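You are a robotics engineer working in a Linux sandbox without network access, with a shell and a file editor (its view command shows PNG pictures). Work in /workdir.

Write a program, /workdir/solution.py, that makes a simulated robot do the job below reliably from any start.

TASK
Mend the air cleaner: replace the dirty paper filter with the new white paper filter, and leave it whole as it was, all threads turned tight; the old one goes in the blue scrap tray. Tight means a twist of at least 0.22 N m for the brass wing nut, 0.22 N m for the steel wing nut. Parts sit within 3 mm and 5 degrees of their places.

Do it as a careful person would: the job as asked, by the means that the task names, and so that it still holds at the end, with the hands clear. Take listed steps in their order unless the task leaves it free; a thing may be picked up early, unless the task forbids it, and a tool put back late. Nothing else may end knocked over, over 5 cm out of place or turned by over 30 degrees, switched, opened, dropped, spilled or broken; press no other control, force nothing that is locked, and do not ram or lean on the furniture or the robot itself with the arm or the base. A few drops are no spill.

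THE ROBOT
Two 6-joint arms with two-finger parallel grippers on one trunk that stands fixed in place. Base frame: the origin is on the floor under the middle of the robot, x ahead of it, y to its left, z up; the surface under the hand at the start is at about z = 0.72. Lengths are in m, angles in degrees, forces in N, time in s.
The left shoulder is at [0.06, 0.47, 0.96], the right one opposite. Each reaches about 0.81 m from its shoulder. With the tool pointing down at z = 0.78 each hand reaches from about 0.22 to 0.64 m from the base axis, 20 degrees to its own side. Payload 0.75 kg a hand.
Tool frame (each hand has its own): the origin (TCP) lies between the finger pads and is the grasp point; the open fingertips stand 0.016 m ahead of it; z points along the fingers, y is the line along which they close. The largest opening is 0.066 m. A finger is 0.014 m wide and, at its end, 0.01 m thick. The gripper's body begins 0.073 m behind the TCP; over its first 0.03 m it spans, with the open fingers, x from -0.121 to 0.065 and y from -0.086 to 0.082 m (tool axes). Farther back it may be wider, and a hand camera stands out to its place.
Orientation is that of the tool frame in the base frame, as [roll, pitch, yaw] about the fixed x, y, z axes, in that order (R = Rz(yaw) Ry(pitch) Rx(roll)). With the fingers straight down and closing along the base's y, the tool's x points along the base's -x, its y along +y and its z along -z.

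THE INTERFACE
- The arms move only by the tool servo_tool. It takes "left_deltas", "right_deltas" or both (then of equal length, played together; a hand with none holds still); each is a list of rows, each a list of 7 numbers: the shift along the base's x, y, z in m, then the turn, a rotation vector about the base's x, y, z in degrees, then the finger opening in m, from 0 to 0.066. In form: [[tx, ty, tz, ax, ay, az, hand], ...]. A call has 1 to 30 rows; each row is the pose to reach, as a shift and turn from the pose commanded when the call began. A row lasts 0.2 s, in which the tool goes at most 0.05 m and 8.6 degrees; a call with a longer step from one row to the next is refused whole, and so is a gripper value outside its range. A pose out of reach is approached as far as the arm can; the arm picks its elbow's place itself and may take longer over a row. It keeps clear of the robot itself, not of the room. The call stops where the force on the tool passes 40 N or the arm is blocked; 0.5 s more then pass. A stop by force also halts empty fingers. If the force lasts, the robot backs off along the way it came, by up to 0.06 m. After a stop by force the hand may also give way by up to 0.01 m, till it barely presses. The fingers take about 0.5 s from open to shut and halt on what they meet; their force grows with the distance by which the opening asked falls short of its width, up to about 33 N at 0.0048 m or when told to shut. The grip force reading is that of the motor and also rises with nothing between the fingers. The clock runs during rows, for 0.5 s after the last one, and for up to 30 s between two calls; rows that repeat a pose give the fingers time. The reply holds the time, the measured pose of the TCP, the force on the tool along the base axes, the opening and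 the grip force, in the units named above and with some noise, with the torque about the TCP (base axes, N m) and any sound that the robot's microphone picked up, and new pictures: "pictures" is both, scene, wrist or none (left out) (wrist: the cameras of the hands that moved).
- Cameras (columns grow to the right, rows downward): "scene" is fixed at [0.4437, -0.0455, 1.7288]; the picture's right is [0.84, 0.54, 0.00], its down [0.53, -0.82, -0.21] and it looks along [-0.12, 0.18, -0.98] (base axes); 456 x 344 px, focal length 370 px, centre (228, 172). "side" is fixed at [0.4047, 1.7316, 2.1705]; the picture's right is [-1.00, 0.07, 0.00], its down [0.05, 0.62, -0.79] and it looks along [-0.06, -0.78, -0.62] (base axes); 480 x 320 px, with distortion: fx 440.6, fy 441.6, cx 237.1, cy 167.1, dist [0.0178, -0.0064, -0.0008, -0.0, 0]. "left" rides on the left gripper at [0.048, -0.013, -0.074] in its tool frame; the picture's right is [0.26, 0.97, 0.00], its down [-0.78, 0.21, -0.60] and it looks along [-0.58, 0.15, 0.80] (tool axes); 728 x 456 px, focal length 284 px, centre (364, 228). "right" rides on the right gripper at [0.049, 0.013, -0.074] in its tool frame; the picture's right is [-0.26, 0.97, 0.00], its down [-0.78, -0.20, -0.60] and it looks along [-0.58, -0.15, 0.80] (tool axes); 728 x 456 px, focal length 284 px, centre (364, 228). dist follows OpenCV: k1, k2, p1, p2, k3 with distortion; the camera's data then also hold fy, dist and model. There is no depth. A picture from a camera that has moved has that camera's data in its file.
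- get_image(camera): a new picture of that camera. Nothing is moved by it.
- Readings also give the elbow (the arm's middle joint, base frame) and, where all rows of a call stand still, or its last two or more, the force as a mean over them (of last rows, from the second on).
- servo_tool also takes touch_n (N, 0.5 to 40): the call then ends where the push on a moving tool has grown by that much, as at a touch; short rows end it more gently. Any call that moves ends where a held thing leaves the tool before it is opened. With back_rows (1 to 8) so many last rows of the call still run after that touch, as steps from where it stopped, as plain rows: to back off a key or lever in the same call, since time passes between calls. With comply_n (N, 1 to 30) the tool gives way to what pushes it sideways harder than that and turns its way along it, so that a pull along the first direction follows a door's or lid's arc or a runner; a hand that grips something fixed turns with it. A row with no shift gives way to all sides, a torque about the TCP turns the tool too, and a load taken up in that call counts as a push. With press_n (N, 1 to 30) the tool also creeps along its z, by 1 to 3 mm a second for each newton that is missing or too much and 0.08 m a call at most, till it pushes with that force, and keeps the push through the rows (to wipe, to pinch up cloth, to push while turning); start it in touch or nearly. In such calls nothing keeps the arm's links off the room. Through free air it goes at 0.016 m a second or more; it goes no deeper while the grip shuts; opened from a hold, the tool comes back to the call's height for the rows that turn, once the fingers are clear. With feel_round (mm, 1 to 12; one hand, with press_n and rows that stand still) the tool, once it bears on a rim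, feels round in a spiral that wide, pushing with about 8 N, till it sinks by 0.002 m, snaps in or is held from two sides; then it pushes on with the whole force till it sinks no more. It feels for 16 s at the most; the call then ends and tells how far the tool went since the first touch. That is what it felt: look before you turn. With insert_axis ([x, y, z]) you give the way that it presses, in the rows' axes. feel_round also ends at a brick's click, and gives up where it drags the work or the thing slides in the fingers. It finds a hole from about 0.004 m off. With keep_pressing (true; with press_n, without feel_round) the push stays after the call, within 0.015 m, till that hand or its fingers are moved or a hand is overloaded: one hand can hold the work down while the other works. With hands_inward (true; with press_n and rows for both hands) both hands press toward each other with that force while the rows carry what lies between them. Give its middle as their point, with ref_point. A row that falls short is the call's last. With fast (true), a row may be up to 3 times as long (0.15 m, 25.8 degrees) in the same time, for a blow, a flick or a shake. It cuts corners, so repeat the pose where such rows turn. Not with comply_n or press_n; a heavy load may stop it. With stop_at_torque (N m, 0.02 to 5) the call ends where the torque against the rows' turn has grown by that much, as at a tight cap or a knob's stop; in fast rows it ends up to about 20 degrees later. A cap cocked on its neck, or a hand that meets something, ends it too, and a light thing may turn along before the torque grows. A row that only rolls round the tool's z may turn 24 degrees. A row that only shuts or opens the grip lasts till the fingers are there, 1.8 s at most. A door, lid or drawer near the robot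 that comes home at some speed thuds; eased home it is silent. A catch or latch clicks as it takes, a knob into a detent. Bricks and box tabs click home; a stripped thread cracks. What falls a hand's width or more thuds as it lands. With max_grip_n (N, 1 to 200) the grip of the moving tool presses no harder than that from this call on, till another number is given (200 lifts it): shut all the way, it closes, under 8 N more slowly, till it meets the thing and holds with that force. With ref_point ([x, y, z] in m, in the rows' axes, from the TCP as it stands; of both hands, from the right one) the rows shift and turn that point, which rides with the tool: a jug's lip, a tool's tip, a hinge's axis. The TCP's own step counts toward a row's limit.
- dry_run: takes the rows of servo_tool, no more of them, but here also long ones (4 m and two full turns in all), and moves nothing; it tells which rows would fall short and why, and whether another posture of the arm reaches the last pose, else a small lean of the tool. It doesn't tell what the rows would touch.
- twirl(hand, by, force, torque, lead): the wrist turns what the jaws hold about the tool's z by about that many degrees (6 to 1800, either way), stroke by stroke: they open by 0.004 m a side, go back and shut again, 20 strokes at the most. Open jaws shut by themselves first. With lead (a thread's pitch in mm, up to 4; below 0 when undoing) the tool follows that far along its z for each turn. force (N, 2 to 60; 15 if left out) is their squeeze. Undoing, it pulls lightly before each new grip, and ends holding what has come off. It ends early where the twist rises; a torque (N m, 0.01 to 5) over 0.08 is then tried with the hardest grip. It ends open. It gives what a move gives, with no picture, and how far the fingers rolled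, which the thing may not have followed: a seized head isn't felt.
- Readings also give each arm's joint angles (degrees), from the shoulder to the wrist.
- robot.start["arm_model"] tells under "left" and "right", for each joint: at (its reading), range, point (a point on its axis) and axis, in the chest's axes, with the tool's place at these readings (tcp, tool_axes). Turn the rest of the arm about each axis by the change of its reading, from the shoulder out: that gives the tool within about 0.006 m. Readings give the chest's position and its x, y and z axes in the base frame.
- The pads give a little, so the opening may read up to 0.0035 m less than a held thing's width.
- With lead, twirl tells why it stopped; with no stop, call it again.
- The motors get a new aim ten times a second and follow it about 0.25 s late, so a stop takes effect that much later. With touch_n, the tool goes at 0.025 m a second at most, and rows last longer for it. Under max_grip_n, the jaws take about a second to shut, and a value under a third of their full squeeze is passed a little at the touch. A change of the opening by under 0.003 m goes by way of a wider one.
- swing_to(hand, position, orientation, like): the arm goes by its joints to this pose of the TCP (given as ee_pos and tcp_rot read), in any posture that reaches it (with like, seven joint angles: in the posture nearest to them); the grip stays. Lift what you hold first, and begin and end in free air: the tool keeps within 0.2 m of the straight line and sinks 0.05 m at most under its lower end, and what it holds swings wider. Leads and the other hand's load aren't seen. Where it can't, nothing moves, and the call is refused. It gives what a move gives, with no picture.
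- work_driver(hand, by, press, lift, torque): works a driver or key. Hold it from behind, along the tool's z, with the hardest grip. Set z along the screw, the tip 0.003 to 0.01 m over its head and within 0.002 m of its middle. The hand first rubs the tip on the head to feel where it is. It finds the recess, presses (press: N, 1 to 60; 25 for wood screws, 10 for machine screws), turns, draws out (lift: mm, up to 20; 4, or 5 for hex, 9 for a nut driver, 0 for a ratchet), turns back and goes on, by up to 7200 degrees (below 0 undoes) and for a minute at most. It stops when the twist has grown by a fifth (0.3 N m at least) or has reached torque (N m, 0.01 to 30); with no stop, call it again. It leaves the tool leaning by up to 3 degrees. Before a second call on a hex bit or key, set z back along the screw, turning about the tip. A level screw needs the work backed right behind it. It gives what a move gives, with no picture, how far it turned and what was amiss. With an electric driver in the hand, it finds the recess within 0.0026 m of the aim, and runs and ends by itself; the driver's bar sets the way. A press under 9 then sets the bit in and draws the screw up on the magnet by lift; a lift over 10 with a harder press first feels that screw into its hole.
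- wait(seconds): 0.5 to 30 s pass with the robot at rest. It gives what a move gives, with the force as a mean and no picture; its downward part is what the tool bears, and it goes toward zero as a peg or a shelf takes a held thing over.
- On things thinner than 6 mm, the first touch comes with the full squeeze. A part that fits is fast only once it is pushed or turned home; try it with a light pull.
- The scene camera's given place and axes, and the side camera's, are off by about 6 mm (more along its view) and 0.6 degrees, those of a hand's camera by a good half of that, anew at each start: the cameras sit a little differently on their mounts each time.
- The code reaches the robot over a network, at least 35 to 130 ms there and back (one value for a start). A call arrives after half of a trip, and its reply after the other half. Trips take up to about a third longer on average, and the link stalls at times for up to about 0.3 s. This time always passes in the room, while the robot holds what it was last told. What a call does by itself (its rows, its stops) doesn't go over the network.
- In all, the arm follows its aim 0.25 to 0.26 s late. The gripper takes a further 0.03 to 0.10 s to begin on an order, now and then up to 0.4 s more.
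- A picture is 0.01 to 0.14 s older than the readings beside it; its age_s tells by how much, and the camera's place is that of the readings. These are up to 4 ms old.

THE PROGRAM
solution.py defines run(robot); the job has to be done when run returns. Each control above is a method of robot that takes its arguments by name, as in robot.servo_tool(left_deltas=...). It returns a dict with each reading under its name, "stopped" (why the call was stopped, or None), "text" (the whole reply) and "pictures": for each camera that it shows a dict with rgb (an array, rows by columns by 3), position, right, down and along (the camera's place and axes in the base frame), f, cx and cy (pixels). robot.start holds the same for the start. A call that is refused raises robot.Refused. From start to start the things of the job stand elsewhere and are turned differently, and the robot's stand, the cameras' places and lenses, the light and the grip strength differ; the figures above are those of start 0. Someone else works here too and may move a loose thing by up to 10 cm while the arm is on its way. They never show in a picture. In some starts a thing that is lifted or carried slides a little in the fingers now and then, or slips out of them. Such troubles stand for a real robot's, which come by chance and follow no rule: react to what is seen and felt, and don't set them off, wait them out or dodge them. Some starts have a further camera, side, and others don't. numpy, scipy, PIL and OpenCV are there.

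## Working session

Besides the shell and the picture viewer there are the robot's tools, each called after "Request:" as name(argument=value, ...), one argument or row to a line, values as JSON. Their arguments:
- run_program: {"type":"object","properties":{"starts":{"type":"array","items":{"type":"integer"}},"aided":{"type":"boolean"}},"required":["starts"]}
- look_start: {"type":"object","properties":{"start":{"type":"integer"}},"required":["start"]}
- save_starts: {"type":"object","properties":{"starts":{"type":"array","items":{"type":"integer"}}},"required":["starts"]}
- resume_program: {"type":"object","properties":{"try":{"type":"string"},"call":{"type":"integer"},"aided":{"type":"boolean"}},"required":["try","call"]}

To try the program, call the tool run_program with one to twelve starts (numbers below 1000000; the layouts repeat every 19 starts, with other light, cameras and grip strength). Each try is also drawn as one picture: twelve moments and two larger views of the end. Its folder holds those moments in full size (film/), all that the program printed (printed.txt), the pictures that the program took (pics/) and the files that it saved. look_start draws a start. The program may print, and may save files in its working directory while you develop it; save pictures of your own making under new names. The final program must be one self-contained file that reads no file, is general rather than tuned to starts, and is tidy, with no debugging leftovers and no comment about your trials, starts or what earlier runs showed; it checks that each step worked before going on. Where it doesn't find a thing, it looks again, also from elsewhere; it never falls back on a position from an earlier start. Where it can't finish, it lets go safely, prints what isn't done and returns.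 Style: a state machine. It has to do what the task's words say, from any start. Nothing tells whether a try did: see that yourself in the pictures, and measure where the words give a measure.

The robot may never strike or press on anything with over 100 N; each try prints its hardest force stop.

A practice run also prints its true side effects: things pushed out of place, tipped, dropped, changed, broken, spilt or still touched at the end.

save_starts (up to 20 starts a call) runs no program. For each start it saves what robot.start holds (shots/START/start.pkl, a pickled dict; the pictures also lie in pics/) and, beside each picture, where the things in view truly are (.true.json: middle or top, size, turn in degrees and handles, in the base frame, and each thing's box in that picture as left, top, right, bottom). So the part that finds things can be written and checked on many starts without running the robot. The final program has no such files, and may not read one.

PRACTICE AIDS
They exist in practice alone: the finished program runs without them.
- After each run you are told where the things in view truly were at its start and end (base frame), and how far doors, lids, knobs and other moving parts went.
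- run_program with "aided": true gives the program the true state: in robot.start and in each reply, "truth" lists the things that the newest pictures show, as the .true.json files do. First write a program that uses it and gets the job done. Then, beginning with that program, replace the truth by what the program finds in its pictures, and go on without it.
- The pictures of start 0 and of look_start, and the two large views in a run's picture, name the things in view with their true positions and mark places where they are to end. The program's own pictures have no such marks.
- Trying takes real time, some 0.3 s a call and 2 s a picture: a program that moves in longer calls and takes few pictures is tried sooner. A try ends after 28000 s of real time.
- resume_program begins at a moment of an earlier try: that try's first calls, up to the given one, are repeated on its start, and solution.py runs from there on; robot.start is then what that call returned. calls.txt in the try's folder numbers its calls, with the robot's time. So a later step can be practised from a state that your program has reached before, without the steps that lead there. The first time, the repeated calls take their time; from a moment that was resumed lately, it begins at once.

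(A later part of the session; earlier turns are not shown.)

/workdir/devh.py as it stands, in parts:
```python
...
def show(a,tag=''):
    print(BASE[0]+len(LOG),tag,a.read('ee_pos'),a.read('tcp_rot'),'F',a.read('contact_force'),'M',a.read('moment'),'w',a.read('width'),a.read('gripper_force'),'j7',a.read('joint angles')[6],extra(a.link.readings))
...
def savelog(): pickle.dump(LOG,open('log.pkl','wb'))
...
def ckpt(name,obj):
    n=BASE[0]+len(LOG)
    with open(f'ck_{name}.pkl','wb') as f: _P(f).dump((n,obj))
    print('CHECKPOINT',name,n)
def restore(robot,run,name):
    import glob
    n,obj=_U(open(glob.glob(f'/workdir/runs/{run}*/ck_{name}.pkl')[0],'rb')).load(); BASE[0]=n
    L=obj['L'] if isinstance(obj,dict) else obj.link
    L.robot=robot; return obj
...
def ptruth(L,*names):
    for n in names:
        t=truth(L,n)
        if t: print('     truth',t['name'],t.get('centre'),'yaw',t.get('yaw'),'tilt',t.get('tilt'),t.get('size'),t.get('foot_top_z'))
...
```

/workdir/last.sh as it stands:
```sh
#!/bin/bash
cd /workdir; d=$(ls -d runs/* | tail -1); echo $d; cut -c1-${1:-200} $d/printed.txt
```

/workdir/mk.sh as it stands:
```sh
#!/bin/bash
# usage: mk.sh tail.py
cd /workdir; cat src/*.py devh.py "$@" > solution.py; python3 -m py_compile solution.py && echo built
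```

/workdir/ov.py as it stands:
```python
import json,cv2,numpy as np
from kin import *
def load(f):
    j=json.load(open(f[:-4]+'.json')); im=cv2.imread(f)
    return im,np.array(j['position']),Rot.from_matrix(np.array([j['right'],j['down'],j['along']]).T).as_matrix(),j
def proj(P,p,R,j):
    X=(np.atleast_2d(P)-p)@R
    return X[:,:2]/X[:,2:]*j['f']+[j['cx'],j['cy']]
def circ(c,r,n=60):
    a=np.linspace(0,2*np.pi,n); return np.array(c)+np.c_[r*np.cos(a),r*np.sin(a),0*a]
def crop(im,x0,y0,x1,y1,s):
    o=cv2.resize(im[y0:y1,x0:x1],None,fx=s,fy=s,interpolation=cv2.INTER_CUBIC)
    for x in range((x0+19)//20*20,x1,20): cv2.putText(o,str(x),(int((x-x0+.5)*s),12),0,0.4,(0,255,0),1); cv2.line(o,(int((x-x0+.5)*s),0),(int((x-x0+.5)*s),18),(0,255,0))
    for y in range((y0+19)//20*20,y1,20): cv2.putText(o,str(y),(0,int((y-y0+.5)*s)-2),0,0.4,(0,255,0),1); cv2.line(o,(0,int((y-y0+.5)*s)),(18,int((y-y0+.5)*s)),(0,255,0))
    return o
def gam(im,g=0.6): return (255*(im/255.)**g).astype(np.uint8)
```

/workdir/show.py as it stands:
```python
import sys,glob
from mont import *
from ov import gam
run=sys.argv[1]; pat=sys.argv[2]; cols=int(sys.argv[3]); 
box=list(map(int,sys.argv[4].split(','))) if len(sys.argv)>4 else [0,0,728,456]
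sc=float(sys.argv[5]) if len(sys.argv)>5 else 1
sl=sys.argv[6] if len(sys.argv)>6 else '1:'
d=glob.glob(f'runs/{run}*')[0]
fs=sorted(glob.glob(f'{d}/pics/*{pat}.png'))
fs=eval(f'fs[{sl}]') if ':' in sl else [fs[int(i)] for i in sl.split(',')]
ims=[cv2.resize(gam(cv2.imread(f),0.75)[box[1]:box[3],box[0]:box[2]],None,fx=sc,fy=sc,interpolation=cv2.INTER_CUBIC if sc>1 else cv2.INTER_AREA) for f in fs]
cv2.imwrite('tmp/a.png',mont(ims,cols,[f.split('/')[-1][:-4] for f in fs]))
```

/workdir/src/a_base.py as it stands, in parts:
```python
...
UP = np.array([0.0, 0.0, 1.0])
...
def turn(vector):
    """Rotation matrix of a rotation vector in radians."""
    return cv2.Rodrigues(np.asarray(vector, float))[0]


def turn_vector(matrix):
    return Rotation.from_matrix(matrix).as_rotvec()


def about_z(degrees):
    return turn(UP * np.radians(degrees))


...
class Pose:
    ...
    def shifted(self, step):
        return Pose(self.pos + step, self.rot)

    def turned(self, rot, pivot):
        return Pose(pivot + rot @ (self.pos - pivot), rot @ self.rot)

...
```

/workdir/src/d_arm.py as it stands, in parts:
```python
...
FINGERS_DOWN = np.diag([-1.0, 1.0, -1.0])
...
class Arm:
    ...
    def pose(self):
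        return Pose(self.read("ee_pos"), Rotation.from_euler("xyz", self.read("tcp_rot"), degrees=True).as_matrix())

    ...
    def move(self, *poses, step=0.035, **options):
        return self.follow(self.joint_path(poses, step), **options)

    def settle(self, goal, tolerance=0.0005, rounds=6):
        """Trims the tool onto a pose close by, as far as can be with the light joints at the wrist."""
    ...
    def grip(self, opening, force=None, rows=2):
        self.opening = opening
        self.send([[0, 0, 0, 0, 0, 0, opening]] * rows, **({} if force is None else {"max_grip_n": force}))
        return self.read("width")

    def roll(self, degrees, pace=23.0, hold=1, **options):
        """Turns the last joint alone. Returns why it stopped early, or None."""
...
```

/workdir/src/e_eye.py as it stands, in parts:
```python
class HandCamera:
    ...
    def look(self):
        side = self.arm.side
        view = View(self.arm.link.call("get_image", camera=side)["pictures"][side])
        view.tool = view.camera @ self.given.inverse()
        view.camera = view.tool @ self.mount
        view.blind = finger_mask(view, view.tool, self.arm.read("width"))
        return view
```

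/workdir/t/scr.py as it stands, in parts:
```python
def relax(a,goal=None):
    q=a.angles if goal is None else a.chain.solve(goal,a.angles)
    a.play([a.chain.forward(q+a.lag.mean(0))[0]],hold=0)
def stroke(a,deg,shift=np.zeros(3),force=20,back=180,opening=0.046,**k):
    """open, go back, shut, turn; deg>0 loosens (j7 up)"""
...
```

Request:
resume_program(
  try="017_start9",
  call=72,
  aided=true,
)

```text
start 9: the program ran to its end; ended at 257 s after 33 calls; force stops 0; side effects: ac inner nut is still touched; picture: runs/018_start9/film.png
truly, at the start (base frame, m): white paper filter middle [0.396, 0.347, 0.75], turned 94.0 degrees; air cleaner cover middle [0.405, 0.15, 0.837], turned -90.0 degrees; steel wing nut middle [0.405, 0.15, 0.897], turned -90.0 degrees; scrap top [0.4, -0.05, 0.724], turned -90.0 degrees; blue scrap tray middle [0.4, -0.05, 0.735], turned -90.0 degrees; air cleaner base middle [0.405, 0.15, 0.81], turned -90.0 degrees; torch middle [0.645, -0.18, 0.742], turned -90.0 degrees
truly, at the end (base frame, m): white paper filter middle [0.396, 0.347, 0.75], turned 94.0 degrees; yellow foam sleeve middle [0.41, 0.151, 0.812], turned 51.0 degrees; brass wing nut middle [0.407, 0.15, 0.863], turned -114.0 degrees; air cleaner cover middle [0.455, 0.476, 0.771], turned -89.0 degrees; steel wing nut middle [0.534, 0.298, 0.729], turned -23.0 degrees; dirty paper filter middle [0.407, 0.15, 0.816], turned 51.0 degrees; scrap top [0.4, -0.05, 0.724], turned -90.0 degrees; air cleaner base middle [0.407, 0.15, 0.81], turned -91.0 degrees; blue scrap tray middle [0.4, -0.05, 0.735], turned -90.0 degrees; torch middle [0.645, -0.18, 0.742], turned -90.0 degrees
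0.846]
CHECKPOINT s9 90
91 stroke 10 [0.4068, 0.1491, 0.8703] [-180.0, 1.2, -93.0] F [0.4, -0.3, 0.3] M [0.06, 0.22, 0.0] w 0.0147 30.3 j7 130.5 
CHECKPOINT s10 91
92 stroke 11 [0.4069, 0.1495, 0.8708] [180.0, 1.3, -93.1] F [-1.7, 1.0, -0.7] M [-0.05, 0.08, -0.02] w 0.0147 29.9 j7 130.4 
     truth brass wing nut [0.406, 0.15, 0.862] yaw -114.0 tilt 0 [0.037, 0.017, 0.018] [0.853, 0.871]
     truth dirty paper filter [0.407, 0.15, 0.816] yaw 52.0 tilt 0 [0.058, 0.058, 0.06] [0.786, 0.846]
CHECKPOINT s11 93
94 stroke 12 [0.4074, 0.149, 0.871] [180.0, 1.2, -92.9] F [1.5, -3.3, 2.9] M [0.14, 0.26, 0.05] w 0.0147 30.0 j7 130.5 
CHECKPOINT s12 94
95 stroke 13 [0.407, 0.1495, 0.8708] [179.9, 1.2, -93.0] F [-0.2, 0.8, -0.4] M [-0.04, 0.1, 0.01] w 0.0147 29.5 j7 130.5 
     truth brass wing nut [0.407, 0.151, 0.863] yaw -114.0 tilt 1 [0.037, 0.017, 0.018] [0.853, 0.872]
     truth dirty paper filter [0.407, 0.15, 0.816] yaw 52.0 tilt 0 [0.058, 0.058, 0.06] [0.786, 0.846]
CHECKPOINT s13 96
97 stroke 14 [0.407, 0.1493, 0.8713] [179.9, 1.2, -93.0] F [-0.8, -0.8, 0.6] M [0.02, 0.12, 0.08] w 0.0147 29.5 j7 130.4 
CHECKPOINT s14 97
98 stroke 15 [0.4072, 0.1497, 0.8718] [180.0, 1.2, -92.6] F [-0.6, -0.8, 0.2] M [0.06, 0.18, 0.01] w 0.0147 30.2 j7 130.8 
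     truth brass wing nut [0.407, 0.151, 0.863] yaw -114.0 tilt 1 [0.037, 0.017, 0.018] [0.853, 0.872]
     truth dirty paper filter [0.407, 0.15, 0.816] yaw 52.0 tilt 0 [0.058, 0.058, 0.06] [0.786, 0.846]
CHECKPOINT s15 99
100 stroke 16 [0.4072, 0.1496, 0.8724] [180.0, 1.4, -92.9] F [-0.8, -1.0, 0.3] M [0.01, 0.13, 0.03] w 0.0147 30.1 j7 130.6 
CHECKPOINT s16 100
101 stroke 17 [0.4072, 0.1494, 0.8728] [180.0, 1.3, -92.7] F [-3.4, 3.2, 0.2] M [-0.13, -0.04, 0.01] w 0.0147 29.8 j7 130.8 
     truth brass wing nut [0.407, 0.15, 0.863] yaw -114.0 tilt 1 [0.037, 0.017, 0.018] [0.853, 0.872]
     truth dirty paper filter [0.407, 0.15, 0.816] yaw 51.0 tilt 0 [0.058, 0.058, 0.06] [0.786, 0.846]
CHECKPOINT s17 102
103 stroke 18 [0.407, 0.1497, 0.8738] [179.9, 1.4, -92.9] F [-4.6, 2.6, -0.2] M [0.02, 0.16, 0.05] w 0.0147 30.4 j7 130.6 
CHECKPOINT s18 103
104 stroke 19 [0.4074, 0.1497, 0.8745] [179.9, 1.3, -92.9] F [-3.0, 2.2, -0.4] M [-0.25, -0.2, 0.04] w 0.0147 27.9 j7 130.5 
     truth brass wing nut [0.407, 0.15, 0.863] yaw -114.0 tilt 1 [0.037, 0.017, 0.018] [0.853, 0.872]
     truth dirty paper filter [0.407, 0.15, 0.816] yaw 51.0 tilt 0 [0.058, 0.058, 0.06] [0.786, 0.846]
CHECKPOINT s19 105
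real 202.76793265342712 sim 256.9
```

```bash
cd /workdir; ./last.sh 150 | grep -v CHECK | head -32
```

```text
runs/018_start9
75  [0.4087, 0.1511, 0.8643] [-180.0, 1.6, -92.1] F [5.9, -4.8, -1.9] M [-0.04, 0.1, 0.01] w 0.0662 0.0 j7 131.2 
76 stroke 0 [0.4059, 0.1492, 0.8648] [179.6, 1.4, -92.8] F [1.4, -3.2, 1.2] M [-0.03, 0.11, -0.04] w 0.0156 30.3 j7 130.7 
77 stroke 1 [0.4059, 0.1486, 0.8658] [179.8, 1.4, -93.3] F [0.6, -2.1, 0.0] M [0.04, 0.24, -0.01] w 0.0151 30.1 j7 130.4 
     truth brass wing nut [0.406, 0.15, 0.856] yaw -121.0 tilt 0 [0.037, 0.017, 0.018] [0.847, 0.865]
     truth dirty paper filter [0.406, 0.15, 0.816] yaw 52.0 tilt 0 [0.058, 0.058, 0.06] [0.786, 0.846]
79 stroke 2 [0.406, 0.1495, 0.8667] [179.7, 1.4, -92.9] F [-0.9, -0.9, -0.6] M [-0.12, 0.14, 0.01] w 0.0147 29.9 j7 130.7 
80 stroke 3 [0.406, 0.1492, 0.8671] [179.8, 1.4, -93.0] F [-3.9, 1.5, -0.5] M [0.02, 0.17, -0.06] w 0.0147 29.8 j7 130.5 
     truth brass wing nut [0.406, 0.15, 0.857] yaw -114.0 tilt 0 [0.037, 0.017, 0.018] [0.848, 0.866]
     truth dirty paper filter [0.407, 0.15, 0.816] yaw 52.0 tilt 0 [0.058, 0.058, 0.06] [0.786, 0.846]
82 stroke 4 [0.4067, 0.1496, 0.8682] [179.8, 1.5, -93.1] F [-2.1, -0.9, -0.7] M [-0.22, -0.19, -0.05] w 0.0147 30.8 j7 130.4 
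83 stroke 5 [0.4067, 0.1493, 0.8687] [179.9, 1.4, -92.9] F [-4.9, 2.8, -0.7] M [-0.16, -0.1, -0.07] w 0.0147 28.1 j7 130.7 
     truth brass wing nut [0.406, 0.15, 0.858] yaw -114.0 tilt 0 [0.037, 0.017, 0.018] [0.85, 0.867]
     truth dirty paper filter [0.407, 0.15, 0.816] yaw 52.0 tilt 0 [0.058, 0.058, 0.06] [0.786, 0.846]
85 stroke 6 [0.4065, 0.1496, 0.8689] [179.8, 1.2, -93.0] F [-4.3, 3.7, 0.0] M [-0.09, -0.08, -0.07] w 0.0147 30.0 j7 130.4 
86 stroke 7 [0.4066, 0.1494, 0.8693] [179.9, 1.2, -93.2] F [0.4, -2.6, 1.5] M [-0.02, 0.04, -0.01] w 0.0147 29.8 j7 130.2 
     truth brass wing nut [0.406, 0.15, 0.86] yaw -114.0 tilt 0 [0.037, 0.017, 0.018] [0.851, 0.869]
     truth dirty paper filter [0.407, 0.15, 0.816] yaw 52.0 tilt 0 [0.058, 0.058, 0.06] [0.786, 0.846]
88 stroke 8 [0.4068, 0.1498, 0.8692] [179.9, 1.2, -93.0] F [-1.4, 0.7, 1.7] M [-0.14, -0.08, -0.04] w 0.0147 29.9 j7 130.4 
89 stroke 9 [0.4067, 0.1496, 0.8694] [-180.0, 1.2, -93.0] F [-2.2, 0.7, -1.3] M [-0.11, 0.09, 0.05] w 0.0147 30.2 j7 130.5 
     truth brass wing nut [0.406, 0.15, 0.861] yaw -114.0 tilt 0 [0.037, 0.017, 0.018] [0.852, 0.87]
     truth dirty paper filter [0.407, 0.15, 0.816] yaw 52.0 tilt 0 [0.058, 0.058, 0.06] [0.786, 0.846]
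91 stroke 10 [0.4068, 0.1491, 0.8703] [-180.0, 1.2, -93.0] F [0.4, -0.3, 0.3] M [0.06, 0.22, 0.0] w 0.0147 30.3 j7 130.5 
92 stroke 11 [0.4069, 0.1495, 0.8708] [180.0, 1.3, -93.1] F [-1.7, 1.0, -0.7] M [-0.05, 0.08, -0.02] w 0.0147 29.9 j7 130.4 
     truth brass wing nut [0.406, 0.15, 0.862] yaw -114.0 tilt 0 [0.037, 0.017, 0.018] [0.853, 0.871]
     truth dirty paper filter [0.407, 0.15, 0.816] yaw 52.0 tilt 0 [0.058, 0.058, 0.06] [0.786, 0.846]
94 stroke 12 [0.4074, 0.149, 0.871] [180.0, 1.2, -92.9] F [1.5, -3.3, 2.9] M [0.14, 0.26, 0.05] w 0.0147 30.0 j7 130.5 
95 stroke 13 [0.407, 0.1495, 0.8708] [179.9, 1.2, -93.0] F [-0.2, 0.8, -0.4] M [-0.04, 0.1, 0.01] w 0.0147 29.5 j7 130.5 
     truth brass wing nut [0.407, 0.151, 0.863] yaw -114.0 tilt 1 [0.037, 0.017, 0.018] [0.853, 0.872]
     truth dirty paper filter [0.407, 0.15, 0.816] yaw 52.0 tilt 0 [0.058, 0.058, 0.06] [0.786, 0.846]
97 stroke 14 [0.407, 0.1493, 0.8713] [179.9, 1.2, -93.0] F [-0.8, -0.8, 0.6] M [0.02, 0.12, 0.08] w 0.0147 29.5 j7 130.4 
98 stroke 15 [0.4072, 0.1497, 0.8718] [180.0, 1.2, -92.6] F [-0.6, -0.8, 0.2] M [0.06, 0.18, 0.01] w 0.0147 30.2 j7 130.8 
```

```bash
cd /workdir; cat > t/t6.py <<'EOF'
def run(robot):
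    D=restore(robot,'018','s13'); L,a,cam,S=D['L'],D['a'],D['cam'],D['S']; t0=time.time()
    def at(z,yaw=90): return (S@Pose([0,0,z],about_z(yaw)@FINGERS_DOWN)).shifted([0.0,0,0])
    R=at(0,90).rot
    def setdown(spot,name):
        a.move(Pose([*spot.pos[:2],a.pose.pos[2]],spot.rot),spot.shifted(UP*0.02)); cam.look(); ptruth(L,name)
        a.move(spot.shifted(-UP*0.005),step=0.006,learn=False); show(a,'down'); relax(a)
        a.grip(0.066); a.move(spot.shifted(UP*0.03)); cam.look(); ptruth(L,name)
    P=a.pose; a.move(P.shifted(S.axis*0.025),step=0.008); show(a,'lift'); cam.look(); ptruth(L,'brass','base')
    a.move(P.shifted(S.axis*0.06),step=0.008); show(a,'lift'); cam.look(); ptruth(L,'brass','base')
    setdown(Pose([0.54,0.38,0.7385],R),'brass')
    a.move(a.pose.shifted(UP*0.17),at(0.20)); cam.look()
    a.move(at(0.15),step=0.01); cam.look()
    a.move(at(0.114),step=0.01); a.settle(at(0.114),0.001,3); relax(a); show(a,'sleeve'); cam.look(); ptruth(L,'foam','dirty','base')
    ckpt('sleeve',D)
    a.grip(0,10); show(a,'grip'); cam.look(); ptruth(L,'foam','dirty','base')
    P=a.pose; a.move(P.shifted(S.axis*0.02),step=0.006); show(a,'lift'); cam.look(); ptruth(L,'foam','dirty','base')
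    a.move(P.shifted(S.axis*0.06),step=0.01); show(a,'lift'); cam.look(); ptruth(L,'foam','dirty','base')
    a.move(P.shifted(S.axis*0.125),step=0.01); show(a,'lift'); cam.look(); ptruth(L,'foam','dirty','base')
    ckpt('lifted',D)
    print('real',time.time()-t0,'sim',L.readings['time_s']); savelog()
EOF
./mk.sh t/scr.py t/t6.py
```

```text
built
```

Request:
resume_program(
  try="018_start9",
  call=96,
  aided=true,
)

```text
start 9: the program ran to its end; ended at 255 s after 27 calls; force stops 0; side effects: ac foam is still touched; picture: runs/019_start9/film.png
truly, at the start (base frame, m): white paper filter middle [0.396, 0.347, 0.75], turned 94.0 degrees; air cleaner cover middle [0.405, 0.15, 0.837], turned -90.0 degrees; steel wing nut middle [0.405, 0.15, 0.897], turned -90.0 degrees; scrap top [0.4, -0.05, 0.724], turned -90.0 degrees; blue scrap tray middle [0.4, -0.05, 0.735], turned -90.0 degrees; air cleaner base middle [0.405, 0.15, 0.81], turned -90.0 degrees; torch middle [0.645, -0.18, 0.742], turned -90.0 degrees
truly, at the end (base frame, m): white paper filter middle [0.396, 0.347, 0.75], turned 94.0 degrees; yellow foam sleeve middle [0.411, 0.148, 0.937], turned 52.0 degrees; brass wing nut middle [0.544, 0.382, 0.729], turned 158.0 degrees; air cleaner cover middle [0.455, 0.476, 0.771], turned -89.0 degrees; steel wing nut middle [0.534, 0.298, 0.729], turned -23.0 degrees; dirty paper filter middle [0.409, 0.149, 0.932], turned 52.0 degrees; scrap top [0.4, -0.05, 0.724], turned -90.0 degrees; air cleaner base middle [0.407, 0.15, 0.81], turned -91.0 degrees; blue scrap tray middle [0.4, -0.05, 0.735], turned -90.0 degrees; torch middle [0.645, -0.18, 0.742], turned -90.0 degrees
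 [0.54, 0.38, 0.751] yaw 159.0 tilt 1 [0.037, 0.017, 0.018] [0.742, 0.76]
103 down [0.5424, 0.3806, 0.7367] [178.5, 0.3, 177.6] F [-11.2, 0.8, 8.0] M [0.12, 0.34, -0.05] w 0.0144 30.2 j7 10.0 
     truth brass wing nut [0.544, 0.382, 0.729] yaw 158.0 tilt 0 [0.037, 0.017, 0.018] [0.72, 0.738]
114 sleeve [0.4094, 0.1507, 0.8342] [178.7, -0.1, 177.7] F [-5.9, 5.9, -0.9] M [-0.19, -0.17, -0.02] w 0.0659 0.1 j7 40.9 
     truth yellow foam sleeve [0.41, 0.151, 0.812] yaw 52.0 tilt 0 [0.058, 0.058, 0.044] [0.79, 0.834]
     truth dirty paper filter [0.407, 0.15, 0.816] yaw 52.0 tilt 0 [0.058, 0.058, 0.06] [0.786, 0.846]
     truth air cleaner base [0.407, 0.15, 0.81] yaw -91.0 tilt 0 [0.16, 0.12, 0.181] [0.72, 0.901]
CHECKPOINT sleeve 115
116 grip [0.4096, 0.1504, 0.8346] [178.7, -0.1, 177.7] F [-1.1, 0.5, 0.2] M [0.07, 0.04, 0.0] w 0.0569 8.6 j7 40.9 
     truth yellow foam sleeve [0.409, 0.151, 0.812] yaw 52.0 tilt 0 [0.058, 0.058, 0.044] [0.79, 0.834]
     truth dirty paper filter [0.407, 0.15, 0.816] yaw 52.0 tilt 0 [0.058, 0.058, 0.06] [0.786, 0.846]
     truth air cleaner base [0.407, 0.15, 0.81] yaw -91.0 tilt 0 [0.16, 0.12, 0.181] [0.72, 0.901]
118 lift [0.41, 0.1482, 0.8495] [178.3, -0.5, 177.6] F [-0.5, 1.2, -7.4] M [-0.22, -0.19, -0.02] w 0.0569 8.7 j7 40.9 
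     truth yellow foam sleeve [0.41, 0.149, 0.827] yaw 52.0 tilt 0 [0.058, 0.058, 0.044] [0.805, 0.849]
     truth dirty paper filter [0.407, 0.15, 0.822] yaw 52.0 tilt 0 [0.058, 0.058, 0.06] [0.792, 0.852]
     truth air cleaner base [0.407, 0.15, 0.81] yaw -91.0 tilt 0 [0.16, 0.12, 0.181] [0.72, 0.901]
120 lift [0.4109, 0.1474, 0.8977] [179.0, 0.0, 177.6] F [0.6, -0.6, -6.6] M [-0.16, -0.26, -0.02] w 0.0569 8.5 j7 40.7 
     truth yellow foam sleeve [0.411, 0.148, 0.875] yaw 52.0 tilt 1 [0.058, 0.058, 0.044] [0.852, 0.898]
     truth dirty paper filter [0.409, 0.149, 0.87] yaw 52.0 tilt 1 [0.058, 0.058, 0.06] [0.839, 0.901]
     truth air cleaner base [0.407, 0.15, 0.81] yaw -91.0 tilt 0 [0.16, 0.12, 0.181] [0.72, 0.901]
122 lift [0.4109, 0.1476, 0.9598] [178.9, 0.0, 178.1] F [0.5, -0.6, -6.4] M [-0.25, -0.24, -0.04] w 0.0569 8.8 j7 41.1 
     truth yellow foam sleeve [0.411, 0.148, 0.937] yaw 52.0 tilt 1 [0.058, 0.058, 0.044] [0.914, 0.96]
     truth dirty paper filter [0.409, 0.149, 0.932] yaw 52.0 tilt 1 [0.058, 0.058, 0.06] [0.901, 0.963]
     truth air cleaner base [0.407, 0.15, 0.81] yaw -91.0 tilt 0 [0.16, 0.12, 0.181] [0.72, 0.901]
CHECKPOINT lifted 123
real 57.61502504348755 sim 254.5
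```

```bash
cd /workdir; ./last.sh 150 | head -22; python3 show.py 019 left 4 180,0,560,380 1 -11:
```

```text
runs/019_start9
97 lift [0.4067, 0.1476, 0.9004] [180.0, 0.9, -92.3] F [-0.4, 0.9, -8.1] M [-0.14, -0.24, -0.02] w 0.0144 30.6 j7 131.1 
     truth brass wing nut [0.406, 0.149, 0.893] yaw -112.0 tilt 1 [0.037, 0.017, 0.018] [0.883, 0.902]
     truth air cleaner base [0.407, 0.15, 0.81] yaw -91.0 tilt 0 [0.16, 0.12, 0.181] [0.72, 0.901]
99 lift [0.4075, 0.1473, 0.9335] [-179.7, 0.9, -92.8] F [0.3, 0.5, -4.9] M [-0.21, -0.13, 0.02] w 0.0144 30.0 j7 130.6 
     truth brass wing nut [0.407, 0.148, 0.926] yaw -113.0 tilt 1 [0.037, 0.017, 0.018] [0.917, 0.936]
     truth air cleaner base [0.407, 0.15, 0.81] yaw -91.0 tilt 0 [0.16, 0.12, 0.181] [0.72, 0.901]
     truth brass wing nut [0.54, 0.38, 0.751] yaw 159.0 tilt 1 [0.037, 0.017, 0.018] [0.742, 0.76]
103 down [0.5424, 0.3806, 0.7367] [178.5, 0.3, 177.6] F [-11.2, 0.8, 8.0] M [0.12, 0.34, -0.05] w 0.0144 30.2 j7 10.0 
     truth brass wing nut [0.544, 0.382, 0.729] yaw 158.0 tilt 0 [0.037, 0.017, 0.018] [0.72, 0.738]
114 sleeve [0.4094, 0.1507, 0.8342] [178.7, -0.1, 177.7] F [-5.9, 5.9, -0.9] M [-0.19, -0.17, -0.02] w 0.0659 0.1 j7 40.9 
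     truth yellow foam sleeve [0.41, 0.151, 0.812] yaw 52.0 tilt 0 [0.058, 0.058, 0.044] [0.79, 0.834]
     truth dirty paper filter [0.407, 0.15, 0.816] yaw 52.0 tilt 0 [0.058, 0.058, 0.06] [0.786, 0.846]
     truth air cleaner base [0.407, 0.15, 0.81] yaw -91.0 tilt 0 [0.16, 0.12, 0.181] [0.72, 0.901]
CHECKPOINT sleeve 115
116 grip [0.4096, 0.1504, 0.8346] [178.7, -0.1, 177.7] F [-1.1, 0.5, 0.2] M [0.07, 0.04, 0.0] w 0.0569 8.6 j7 40.9 
     truth yellow foam sleeve [0.409, 0.151, 0.812] yaw 52.0 tilt 0 [0.058, 0.058, 0.044] [0.79, 0.834]
     truth dirty paper filter [0.407, 0.15, 0.816] yaw 52.0 tilt 0 [0.058, 0.058, 0.06] [0.786, 0.846]
     truth air cleaner base [0.407, 0.15, 0.81] yaw -91.0 tilt 0 [0.16, 0.12, 0.181] [0.72, 0.901]
118 lift [0.41, 0.1482, 0.8495] [178.3, -0.5, 177.6] F [-0.5, 1.2, -7.4] M [-0.22, -0.19, -0.02] w 0.0569 8.7 j7 40.9 
     truth yellow foam sleeve [0.41, 0.149, 0.827] yaw 52.0 tilt 0 [0.058, 0.058, 0.044] [0.805, 0.849]
     truth dirty paper filter [0.407, 0.15, 0.822] yaw 52.0 tilt 0 [0.058, 0.058, 0.06] [0.792, 0.852]
```

View /workdir/tmp/a.png

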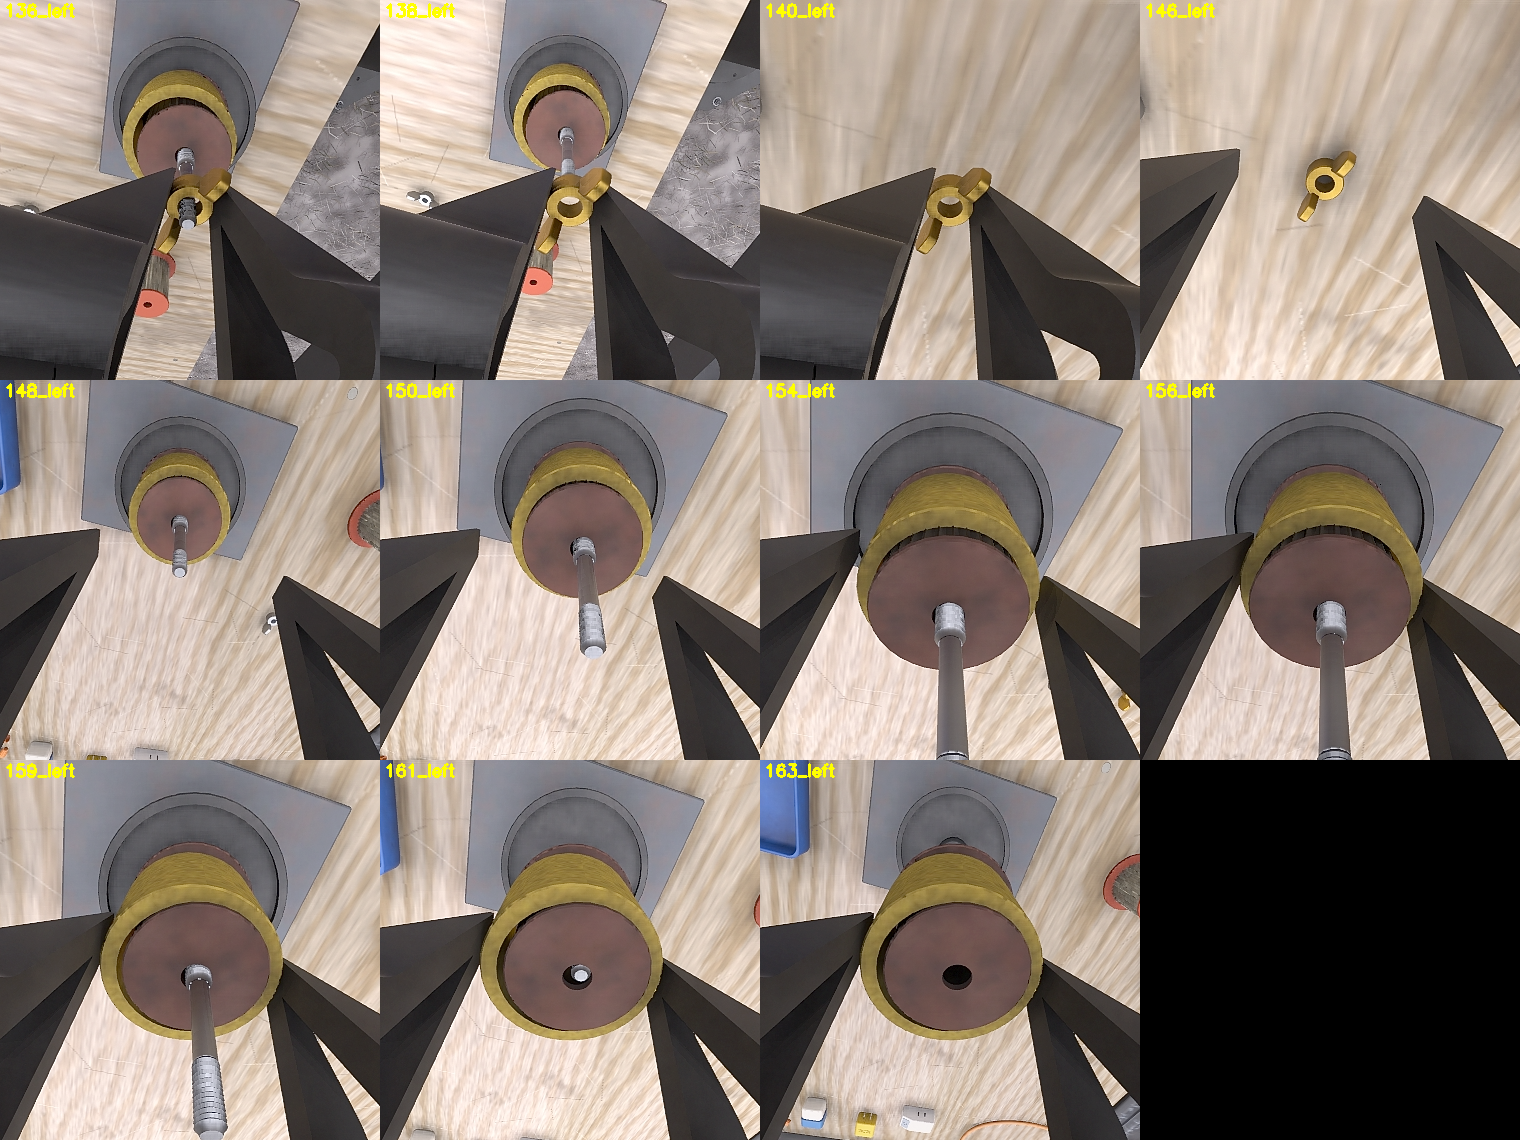

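```bash
cd /workdir; cat > t/t7.py <<'EOF'
def run(robot):
    D=restore(robot,'018','s13'); L,a,cam,S=D['L'],D['a'],D['cam'],D['S']; t0=time.time()
    z0=a.pose.pos[2]+0.001
    a.roll(180,stop_at_torque=0.15); show(a); shift=np.zeros(3)
    for k in range(1,20):
        o=stroke(a,-180,shift,200,stop_at_torque=0.15); show(a,'stroke %d'%k)
        if o['stopped']: print(o['text']); break
        shift=UP*(-0.0006+0.5*(max(z0-0.000625*(k+1),0.8645)-a.pose.pos[2]))
        if k%3==1: cam.look(); ptruth(L,'brass','dirty','base')
        ckpt('s%d'%k,D)
    a.aim=a.aim.turned(turn(a.aim.axis*(turn_vector(a.pose.rot@a.aim.rot.T)@a.aim.axis)),a.aim.pos)
    cam.look(); ptruth(L,'brass','dirty','base')
    ckpt('stop',D)
    for i in range(24):
        a.roll(3,hold=2); show(a,'lag %.2f'%np.degrees(a.aim_angles-a.angles)[5])
        if i%4==3: cam.look(); ptruth(L,'brass','dirty','base')
    print('real',time.time()-t0,'sim',L.readings['time_s']); savelog()
EOF
./mk.sh t/scr.py t/t7.py
```

```text
built
```

Request:
resume_program(
  try="018_start9",
  call=96,
  aided=true,
)

```text
start 9: the program ran to its end; ended at 323 s after 49 calls; force stops 0; side effects: ac inner nut is still touched; picture: runs/020_start9/film.png
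truly, at the start (base frame, m): white paper filter middle [0.396, 0.347, 0.75], turned 94.0 degrees; air cleaner cover middle [0.405, 0.15, 0.837], turned -90.0 degrees; steel wing nut middle [0.405, 0.15, 0.897], turned -90.0 degrees; scrap top [0.4, -0.05, 0.724], turned -90.0 degrees; blue scrap tray middle [0.4, -0.05, 0.735], turned -90.0 degrees; air cleaner base middle [0.405, 0.15, 0.81], turned -90.0 degrees; torch middle [0.645, -0.18, 0.742], turned -90.0 degrees
truly, at the end (base frame, m): white paper filter middle [0.396, 0.347, 0.75], turned 94.0 degrees; yellow foam sleeve middle [0.409, 0.15, 0.812], turned -3.0 degrees; brass wing nut middle [0.408, 0.152, 0.855], turned 6.0 degrees; air cleaner cover middle [0.455, 0.476, 0.771], turned -89.0 degrees; steel wing nut middle [0.534, 0.298, 0.729], turned -23.0 degrees; dirty paper filter middle [0.408, 0.151, 0.816], turned -4.0 degrees; scrap top [0.4, -0.05, 0.724], turned -90.0 degrees; air cleaner base middle [0.408, 0.152, 0.81], turned -152.0 degrees; blue scrap tray middle [0.4, -0.05, 0.735], turned -90.0 degrees; torch middle [0.645, -0.18, 0.742], turned -90.0 degrees
409, 0.152, 0.81] yaw -118.0 tilt 0 [0.16, 0.12, 0.181] [0.72, 0.901]
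131 lag -5.28 [0.4088, 0.1512, 0.8633] [179.1, -0.2, 167.0] F [-6.5, 6.1, -2.8] M [-0.28, -0.26, 1.19] w 0.0183 30.4 j7 30.0 
132 lag -6.50 [0.4091, 0.1512, 0.8632] [179.2, -0.2, 165.3] F [1.5, -1.8, 1.8] M [0.15, 0.06, 1.56] w 0.0186 29.9 j7 28.2 
133 lag -6.54 [0.4093, 0.1512, 0.8632] [179.2, -0.1, 162.3] F [1.4, -1.5, 2.4] M [0.11, 0.08, 1.54] w 0.0187 30.0 j7 25.2 
134 lag -4.99 [0.4089, 0.1514, 0.8632] [179.2, -0.4, 157.8] F [-5.7, 5.2, -2.1] M [-0.22, -0.26, 1.21] w 0.019 29.8 j7 20.8 
     truth brass wing nut [0.408, 0.152, 0.855] yaw 28.0 tilt 0 [0.037, 0.017, 0.018] [0.846, 0.864]
     truth dirty paper filter [0.408, 0.151, 0.816] yaw 16.0 tilt 0 [0.058, 0.058, 0.06] [0.786, 0.846]
     truth air cleaner base [0.408, 0.152, 0.81] yaw -130.0 tilt 0 [0.16, 0.12, 0.181] [0.72, 0.901]
136 lag -6.08 [0.409, 0.1514, 0.8632] [179.1, -0.4, 155.8] F [1.8, -1.3, 0.4] M [0.08, 0.05, 1.46] w 0.019 29.9 j7 18.8 
137 lag -6.43 [0.4092, 0.1513, 0.8632] [179.1, -0.3, 153.1] F [2.2, -2.5, 2.3] M [0.13, 0.17, 1.48] w 0.0194 30.1 j7 16.1 
138 lag -5.14 [0.4087, 0.1515, 0.8632] [179.2, -0.6, 148.9] F [-5.2, 4.1, -2.7] M [-0.22, -0.27, 1.23] w 0.0197 30.1 j7 11.9 
139 lag -6.65 [0.4088, 0.1515, 0.8632] [179.1, -0.5, 147.3] F [2.2, -2.0, 2.3] M [0.16, 0.13, 1.57] w 0.0197 30.1 j7 10.4 
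     truth brass wing nut [0.408, 0.152, 0.855] yaw 19.0 tilt 0 [0.037, 0.017, 0.018] [0.846, 0.864]
     truth dirty paper filter [0.408, 0.151, 0.816] yaw 8.0 tilt 0 [0.058, 0.058, 0.06] [0.786, 0.846]
     truth air cleaner base [0.408, 0.152, 0.81] yaw -139.0 tilt 0 [0.16, 0.12, 0.181] [0.72, 0.901]
141 lag -6.51 [0.4089, 0.1513, 0.8631] [179.2, -0.5, 144.2] F [3.4, -3.1, 1.8] M [0.21, 0.1, 1.56] w 0.0196 29.9 j7 7.3 
142 lag -6.52 [0.4091, 0.1513, 0.8631] [179.2, -0.5, 141.2] F [3.6, -3.4, 4.1] M [0.17, 0.18, 1.54] w 0.0201 29.9 j7 4.3 
143 lag -5.58 [0.4085, 0.1515, 0.8632] [179.2, -0.8, 137.2] F [-1.4, 0.6, 0.0] M [0.03, 0.11, 1.29] w 0.0201 29.6 j7 0.3 
144 lag -5.60 [0.4085, 0.1516, 0.8632] [179.2, -0.8, 134.2] F [-2.7, 1.3, 0.2] M [-0.06, -0.04, 1.33] w 0.0201 30.2 j7 -2.7 
     truth brass wing nut [0.408, 0.152, 0.855] yaw 6.0 tilt 0 [0.037, 0.017, 0.018] [0.846, 0.864]
     truth dirty paper filter [0.408, 0.151, 0.816] yaw -4.0 tilt 0 [0.058, 0.058, 0.06] [0.786, 0.846]
     truth air cleaner base [0.408, 0.152, 0.81] yaw -152.0 tilt 0 [0.16, 0.12, 0.181] [0.72, 0.901]
real 255.95338082313538 sim 323.0
```

```bash
cd /workdir; ./last.sh 260 | grep -v CHECK | sed 's/\[0.037, 0.017, 0.018\]//; s/\[0.058, 0.058, 0.06\]//; s/\[0.16, 0.12, 0.181\].*//' | head -82
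```

```text
runs/020_start9
97  [0.4074, 0.1499, 0.8714] [-180.0, -1.2, 88.0] F [-5.6, 5.6, -0.3] M [-0.13, -0.14, 0.03] w 0.0148 29.6 j7 -48.6 
98 stroke 1 [0.4071, 0.1492, 0.8711] [179.9, -1.1, 88.5] F [1.2, -2.1, 0.9] M [0.32, 0.22, 0.01] w 0.0148 30.2 j7 -48.1 
     truth brass wing nut [0.407, 0.15, 0.862] yaw -111.0 tilt 0  [0.853, 0.871]
     truth dirty paper filter [0.408, 0.15, 0.816] yaw 51.0 tilt 0  [0.786, 0.846]
     truth air cleaner base [0.407, 0.15, 0.81] yaw -91.0 tilt 0 
100 stroke 2 [0.4072, 0.149, 0.8708] [179.9, -1.2, 88.4] F [-0.7, -0.4, 1.9] M [0.24, 0.11, 0.05] w 0.0148 29.8 j7 -48.0 
101 stroke 3 [0.4072, 0.1501, 0.8701] [179.9, -1.3, 88.6] F [-1.2, 1.2, 0.1] M [0.3, 0.27, 0.04] w 0.0148 30.0 j7 -47.9 
102 stroke 4 [0.4074, 0.1504, 0.8696] [180.0, -1.3, 88.5] F [0.0, 0.4, 2.9] M [0.25, 0.33, 0.1] w 0.0148 30.2 j7 -48.0 
     truth brass wing nut [0.407, 0.15, 0.86] yaw 69.0 tilt 0  [0.851, 0.869]
     truth dirty paper filter [0.408, 0.15, 0.816] yaw 51.0 tilt 0  [0.786, 0.846]
     truth air cleaner base [0.407, 0.15, 0.81] yaw -91.0 tilt 0 
104 stroke 5 [0.4076, 0.1496, 0.869] [179.9, -1.1, 88.5] F [1.9, -1.8, 4.2] M [0.23, 0.24, 0.01] w 0.0148 30.2 j7 -48.0 
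105 stroke 6 [0.4076, 0.1498, 0.8677] [179.8, -1.1, 88.5] F [2.3, -2.8, 4.9] M [0.27, 0.22, 0.0] w 0.0148 30.0 j7 -48.1 
106 stroke 7 [0.4075, 0.1492, 0.8671] [179.8, -1.0, 88.3] F [-4.5, 1.9, -0.5] M [-0.01, -0.26, -0.05] w 0.0148 29.8 j7 -48.3 
     truth brass wing nut [0.407, 0.15, 0.858] yaw -111.0 tilt 0  [0.849, 0.867]
     truth dirty paper filter [0.408, 0.15, 0.816] yaw 51.0 tilt 0  [0.786, 0.846]
     truth air cleaner base [0.407, 0.15, 0.81] yaw -91.0 tilt 0 
108 stroke 8 [0.4076, 0.1502, 0.8665] [179.8, -1.1, 88.4] F [-2.4, 1.2, -0.5] M [0.22, 0.02, -0.02] w 0.0148 29.5 j7 -48.2 
109 stroke 9 [0.4076, 0.1495, 0.8662] [179.7, -1.0, 88.9] F [1.1, -0.8, 0.2] M [0.09, 0.2, 0.07] w 0.0148 30.1 j7 -47.6 
110 stroke 10 [0.4078, 0.15, 0.8661] [179.7, -1.1, 88.1] F [0.9, -2.4, 7.9] M [0.32, 0.34, 0.07] w 0.0148 30.4 j7 -48.4 
     truth brass wing nut [0.407, 0.15, 0.856] yaw 69.0 tilt 0  [0.847, 0.865]
     truth dirty paper filter [0.408, 0.15, 0.816] yaw 51.0 tilt 0  [0.786, 0.846]
     truth air cleaner base [0.407, 0.15, 0.81] yaw -91.0 tilt 0 
112 stroke 11 [0.4078, 0.1497, 0.8659] [179.8, -1.0, 88.8] F [-2.1, 1.7, 0.6] M [0.27, 0.27, 0.04] w 0.0148 30.0 j7 -47.8 
113 stroke 12 [0.4079, 0.1503, 0.8643] [179.6, -1.1, 89.4] F [-3.5, 2.3, 1.6] M [0.29, 0.19, 0.33] w 0.0148 29.9 j7 -47.1 
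114 stroke 13 [0.4099, 0.1506, 0.8637] [179.5, 0.6, -159.7] F [5.5, -2.6, 1.2] M [0.03, 0.05, -0.01] w 0.0157 30.7 j7 63.3 stopped in row 16 (left hand): the torque grew by the amount asked; the commanded pose is now the measured one
time_s: 294.1
left_ee_pos: [0.4099, 0.1506, 0.8637]
left_tcp_rot: [179.5, 0.6, -159.7]
left_contact_force: [5.5, -2.6, 1.2]
left_moment: [0.03, 0.05, -0.01]
left_width: 0.0157
left_gripper_force: 30.7
left_joint angles: [42.7, 30.1, 0.0, 84.8, -0.8, 65.2, 63.3]
left_elbow: [0.2098, 0.3315, 1.1896]
right_ee_pos: [0.3537, -0.0199, 1.028]
right_tcp_rot: [-179.2, -0.4, -179.9]
right_contact_force: [0.1, -0.1, 0.5]
right_moment: [0.01, 0.0, 0.01]
right_width: 0.0661
right_gripper_force: 0.1
right_joint angles: [56.9, 47.1, 0.0, 22.0, -0.1, 111.8, 56.7]
right_elbow: [0.1981, -0.2539, 1.1223]
left joints allow a turn about the tool's z of: [240.0, -110.0]
chest position: [-0.0, 0.0001, 0.96]
chest axes: [[1.0, 0.0, 0.0], [0.0, 1.0, 0.0], [0.0, 0.0, 1.0]]
stopped in row 16 (left hand): the torque grew by the amount asked; the commanded pose is now the measured one
     truth brass wing nut [0.41, 0.151, 0.855] yaw 54.0 tilt 0  [0.846, 0.864]
     truth dirty paper filter [0.41, 0.15, 0.816] yaw 40.0 tilt 0  [0.786, 0.846]
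     truth air cleaner base [0.41, 0.151, 0.81] yaw -103.0 tilt 0 
116 lag -1.15 [0.4097, 0.1505, 0.8637] [179.5, 0.6, -161.2] F [0.3, 1.4, -0.7] M [-0.04, -0.18, 0.2] w 0.0156 30.1 j7 61.8 
117 lag -1.00 [0.4095, 0.1505, 0.8638] [179.5, 0.5, -164.3] F [0.8, -1.3, -3.5] M [0.04, -0.18, 0.16] w 0.0158 30.2 j7 58.6 
118 lag -1.64 [0.4096, 0.1506, 0.8638] [179.4, 0.5, -166.7] F [2.1, -2.1, -2.2] M [0.15, -0.03, 0.3] w 0.0155 30.4 j7 56.3 
119 lag -2.73 [0.4097, 0.1506, 0.8638] [179.4, 0.5, -168.6] F [-0.9, 1.2, -4.0] M [-0.33, -0.06, 0.57] w 0.0159 30.5 j7 54.4 
     truth brass wing nut [0.41, 0.151, 0.855] yaw 54.0 tilt 0  [0.846, 0.864]
     truth dirty paper filter [0.41, 0.15, 0.816] yaw 40.0 tilt 0  [0.786, 0.846]
     truth air cleaner base [0.41, 0.151, 0.81] yaw -103.0 tilt 0 
121 lag -4.11 [0.4098, 0.1506, 0.8638] [179.5, 0.4, -170.1] F [2.9, -1.0, -2.5] M [-0.28, 0.05, 0.96] w 0.0162 29.7 j7 52.8 
122 lag -5.11 [0.4095, 0.1507, 0.8638] [179.4, 0.3, -172.1] F [3.8, -3.2, 0.1] M [0.02, -0.23, 1.27] w 0.0165 29.8 j7 50.8 
123 lag -4.98 [0.4089, 0.1509, 0.8633] [179.3, 0.1, -175.2] F [-1.4, 1.0, -3.3] M [-0.1, -0.25, 1.19] w 0.0167 29.5 j7 47.7 
124 lag -4.80 [0.4086, 0.1512, 0.8634] [179.2, 0.0, -178.4] F [-6.9, 4.8, -4.4] M [-0.22, -0.31, 1.08] w 0.0168 30.0 j7 44.5 
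     truth brass wing nut [0.408, 0.152, 0.855] yaw 48.0 tilt 0  [0.846, 0.864]
     truth dirty paper filter [0.409, 0.151, 0.816] yaw 34.0 tilt 0  [0.786, 0.846]
     truth air cleaner base [0.408, 0.152, 0.81] yaw -110.0 tilt 0 
126 lag -5.90 [0.4089, 0.1511, 0.8633] [179.2, 0.0, 179.7] F [-3.5, 2.4, 0.3] M [-0.02, -0.11, 1.36] w 0.0168 29.4 j7 42.6 
127 lag -4.95 [0.4088, 0.1512, 0.8634] [179.1, -0.1, 175.7] F [-5.1, 4.4, -3.3] M [-0.26, -0.31, 1.14] w 0.0173 30.3 j7 38.6 
128 lag -6.47 [0.409, 0.1512, 0.8633] [179.2, -0.1, 174.3] F [1.5, -2.5, 1.5] M [0.1, 0.13, 1.54] w 0.0176 30.0 j7 37.2 
129 lag -5.81 [0.4093, 0.1511, 0.8633] [179.1, 0.0, 170.5] F [0.7, -2.2, -0.1] M [0.1, 0.03, 1.39] w 0.0182 30.2 j7 33.5 
     truth brass wing nut [0.409, 0.152, 0.855] yaw 39.0 tilt 0  [0.846, 0.864]
     truth dirty paper filter [0.409, 0.151, 0.816] yaw 26.0 tilt 0  [0.786, 0.846]
     truth air cleaner base [0.409, 0.152, 0.81] yaw -118.0 tilt 0 
131 lag -5.28 [0.4088, 0.1512, 0.8633] [179.1, -0.2, 167.0] F [-6.5, 6.1, -2.8] M [-0.28, -0.26, 1.19] w 0.0183 30.4 j7 30.0 
132 lag -6.50 [0.4091, 0.1512, 0.8632] [179.2, -0.2, 165.3] F [1.5, -1.8, 1.8] M [0.15, 0.06, 1.56] w 0.0186 29.9 j7 28.2 
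133 lag -6.54 [0.4093, 0.1512, 0.8632] [179.2, -0.1, 162.3] F [1.4, -1.5, 2.4] M [0.11, 0.08, 1.54] w 0.0187 30.0 j7 25.2 
134 lag -4.99 [0.4089, 0.1514, 0.8632] [179.2, -0.4, 157.8] F [-5.7, 5.2, -2.1] M [-0.22, -0.26, 1.21] w 0.019 29.8 j7 20.8 
     truth brass wing nut [0.408, 0.152, 0.855] yaw 28.0 tilt 0  [0.846, 0.864]
     truth dirty paper filter [0.408, 0.151, 0.816] yaw 16.0 tilt 0  [0.786, 0.846]
     truth air cleaner base [0.408, 0.152, 0.81] yaw -130.0 tilt 0 
136 lag -6.08 [0.409, 0.1514, 0.8632] [179.1, -0.4, 155.8] F [1.8, -1.3, 0.4] M [0.08, 0.05, 1.46] w 0.019 29.9 j7 18.8 
137 lag -6.43 [0.4092, 0.1513, 0.8632] [179.1, -0.3, 153.1] F [2.2, -2.5, 2.3] M [0.13, 0.17, 1.48] w 0.0194 30.1 j7 16.1 
138 lag -5.14 [0.4087, 0.1515, 0.8632] [179.2, -0.6, 148.9] F [-5.2, 4.1, -2.7] M [-0.22, -0.27, 1.23] w 0.0197 30.1 j7 11.9 
```

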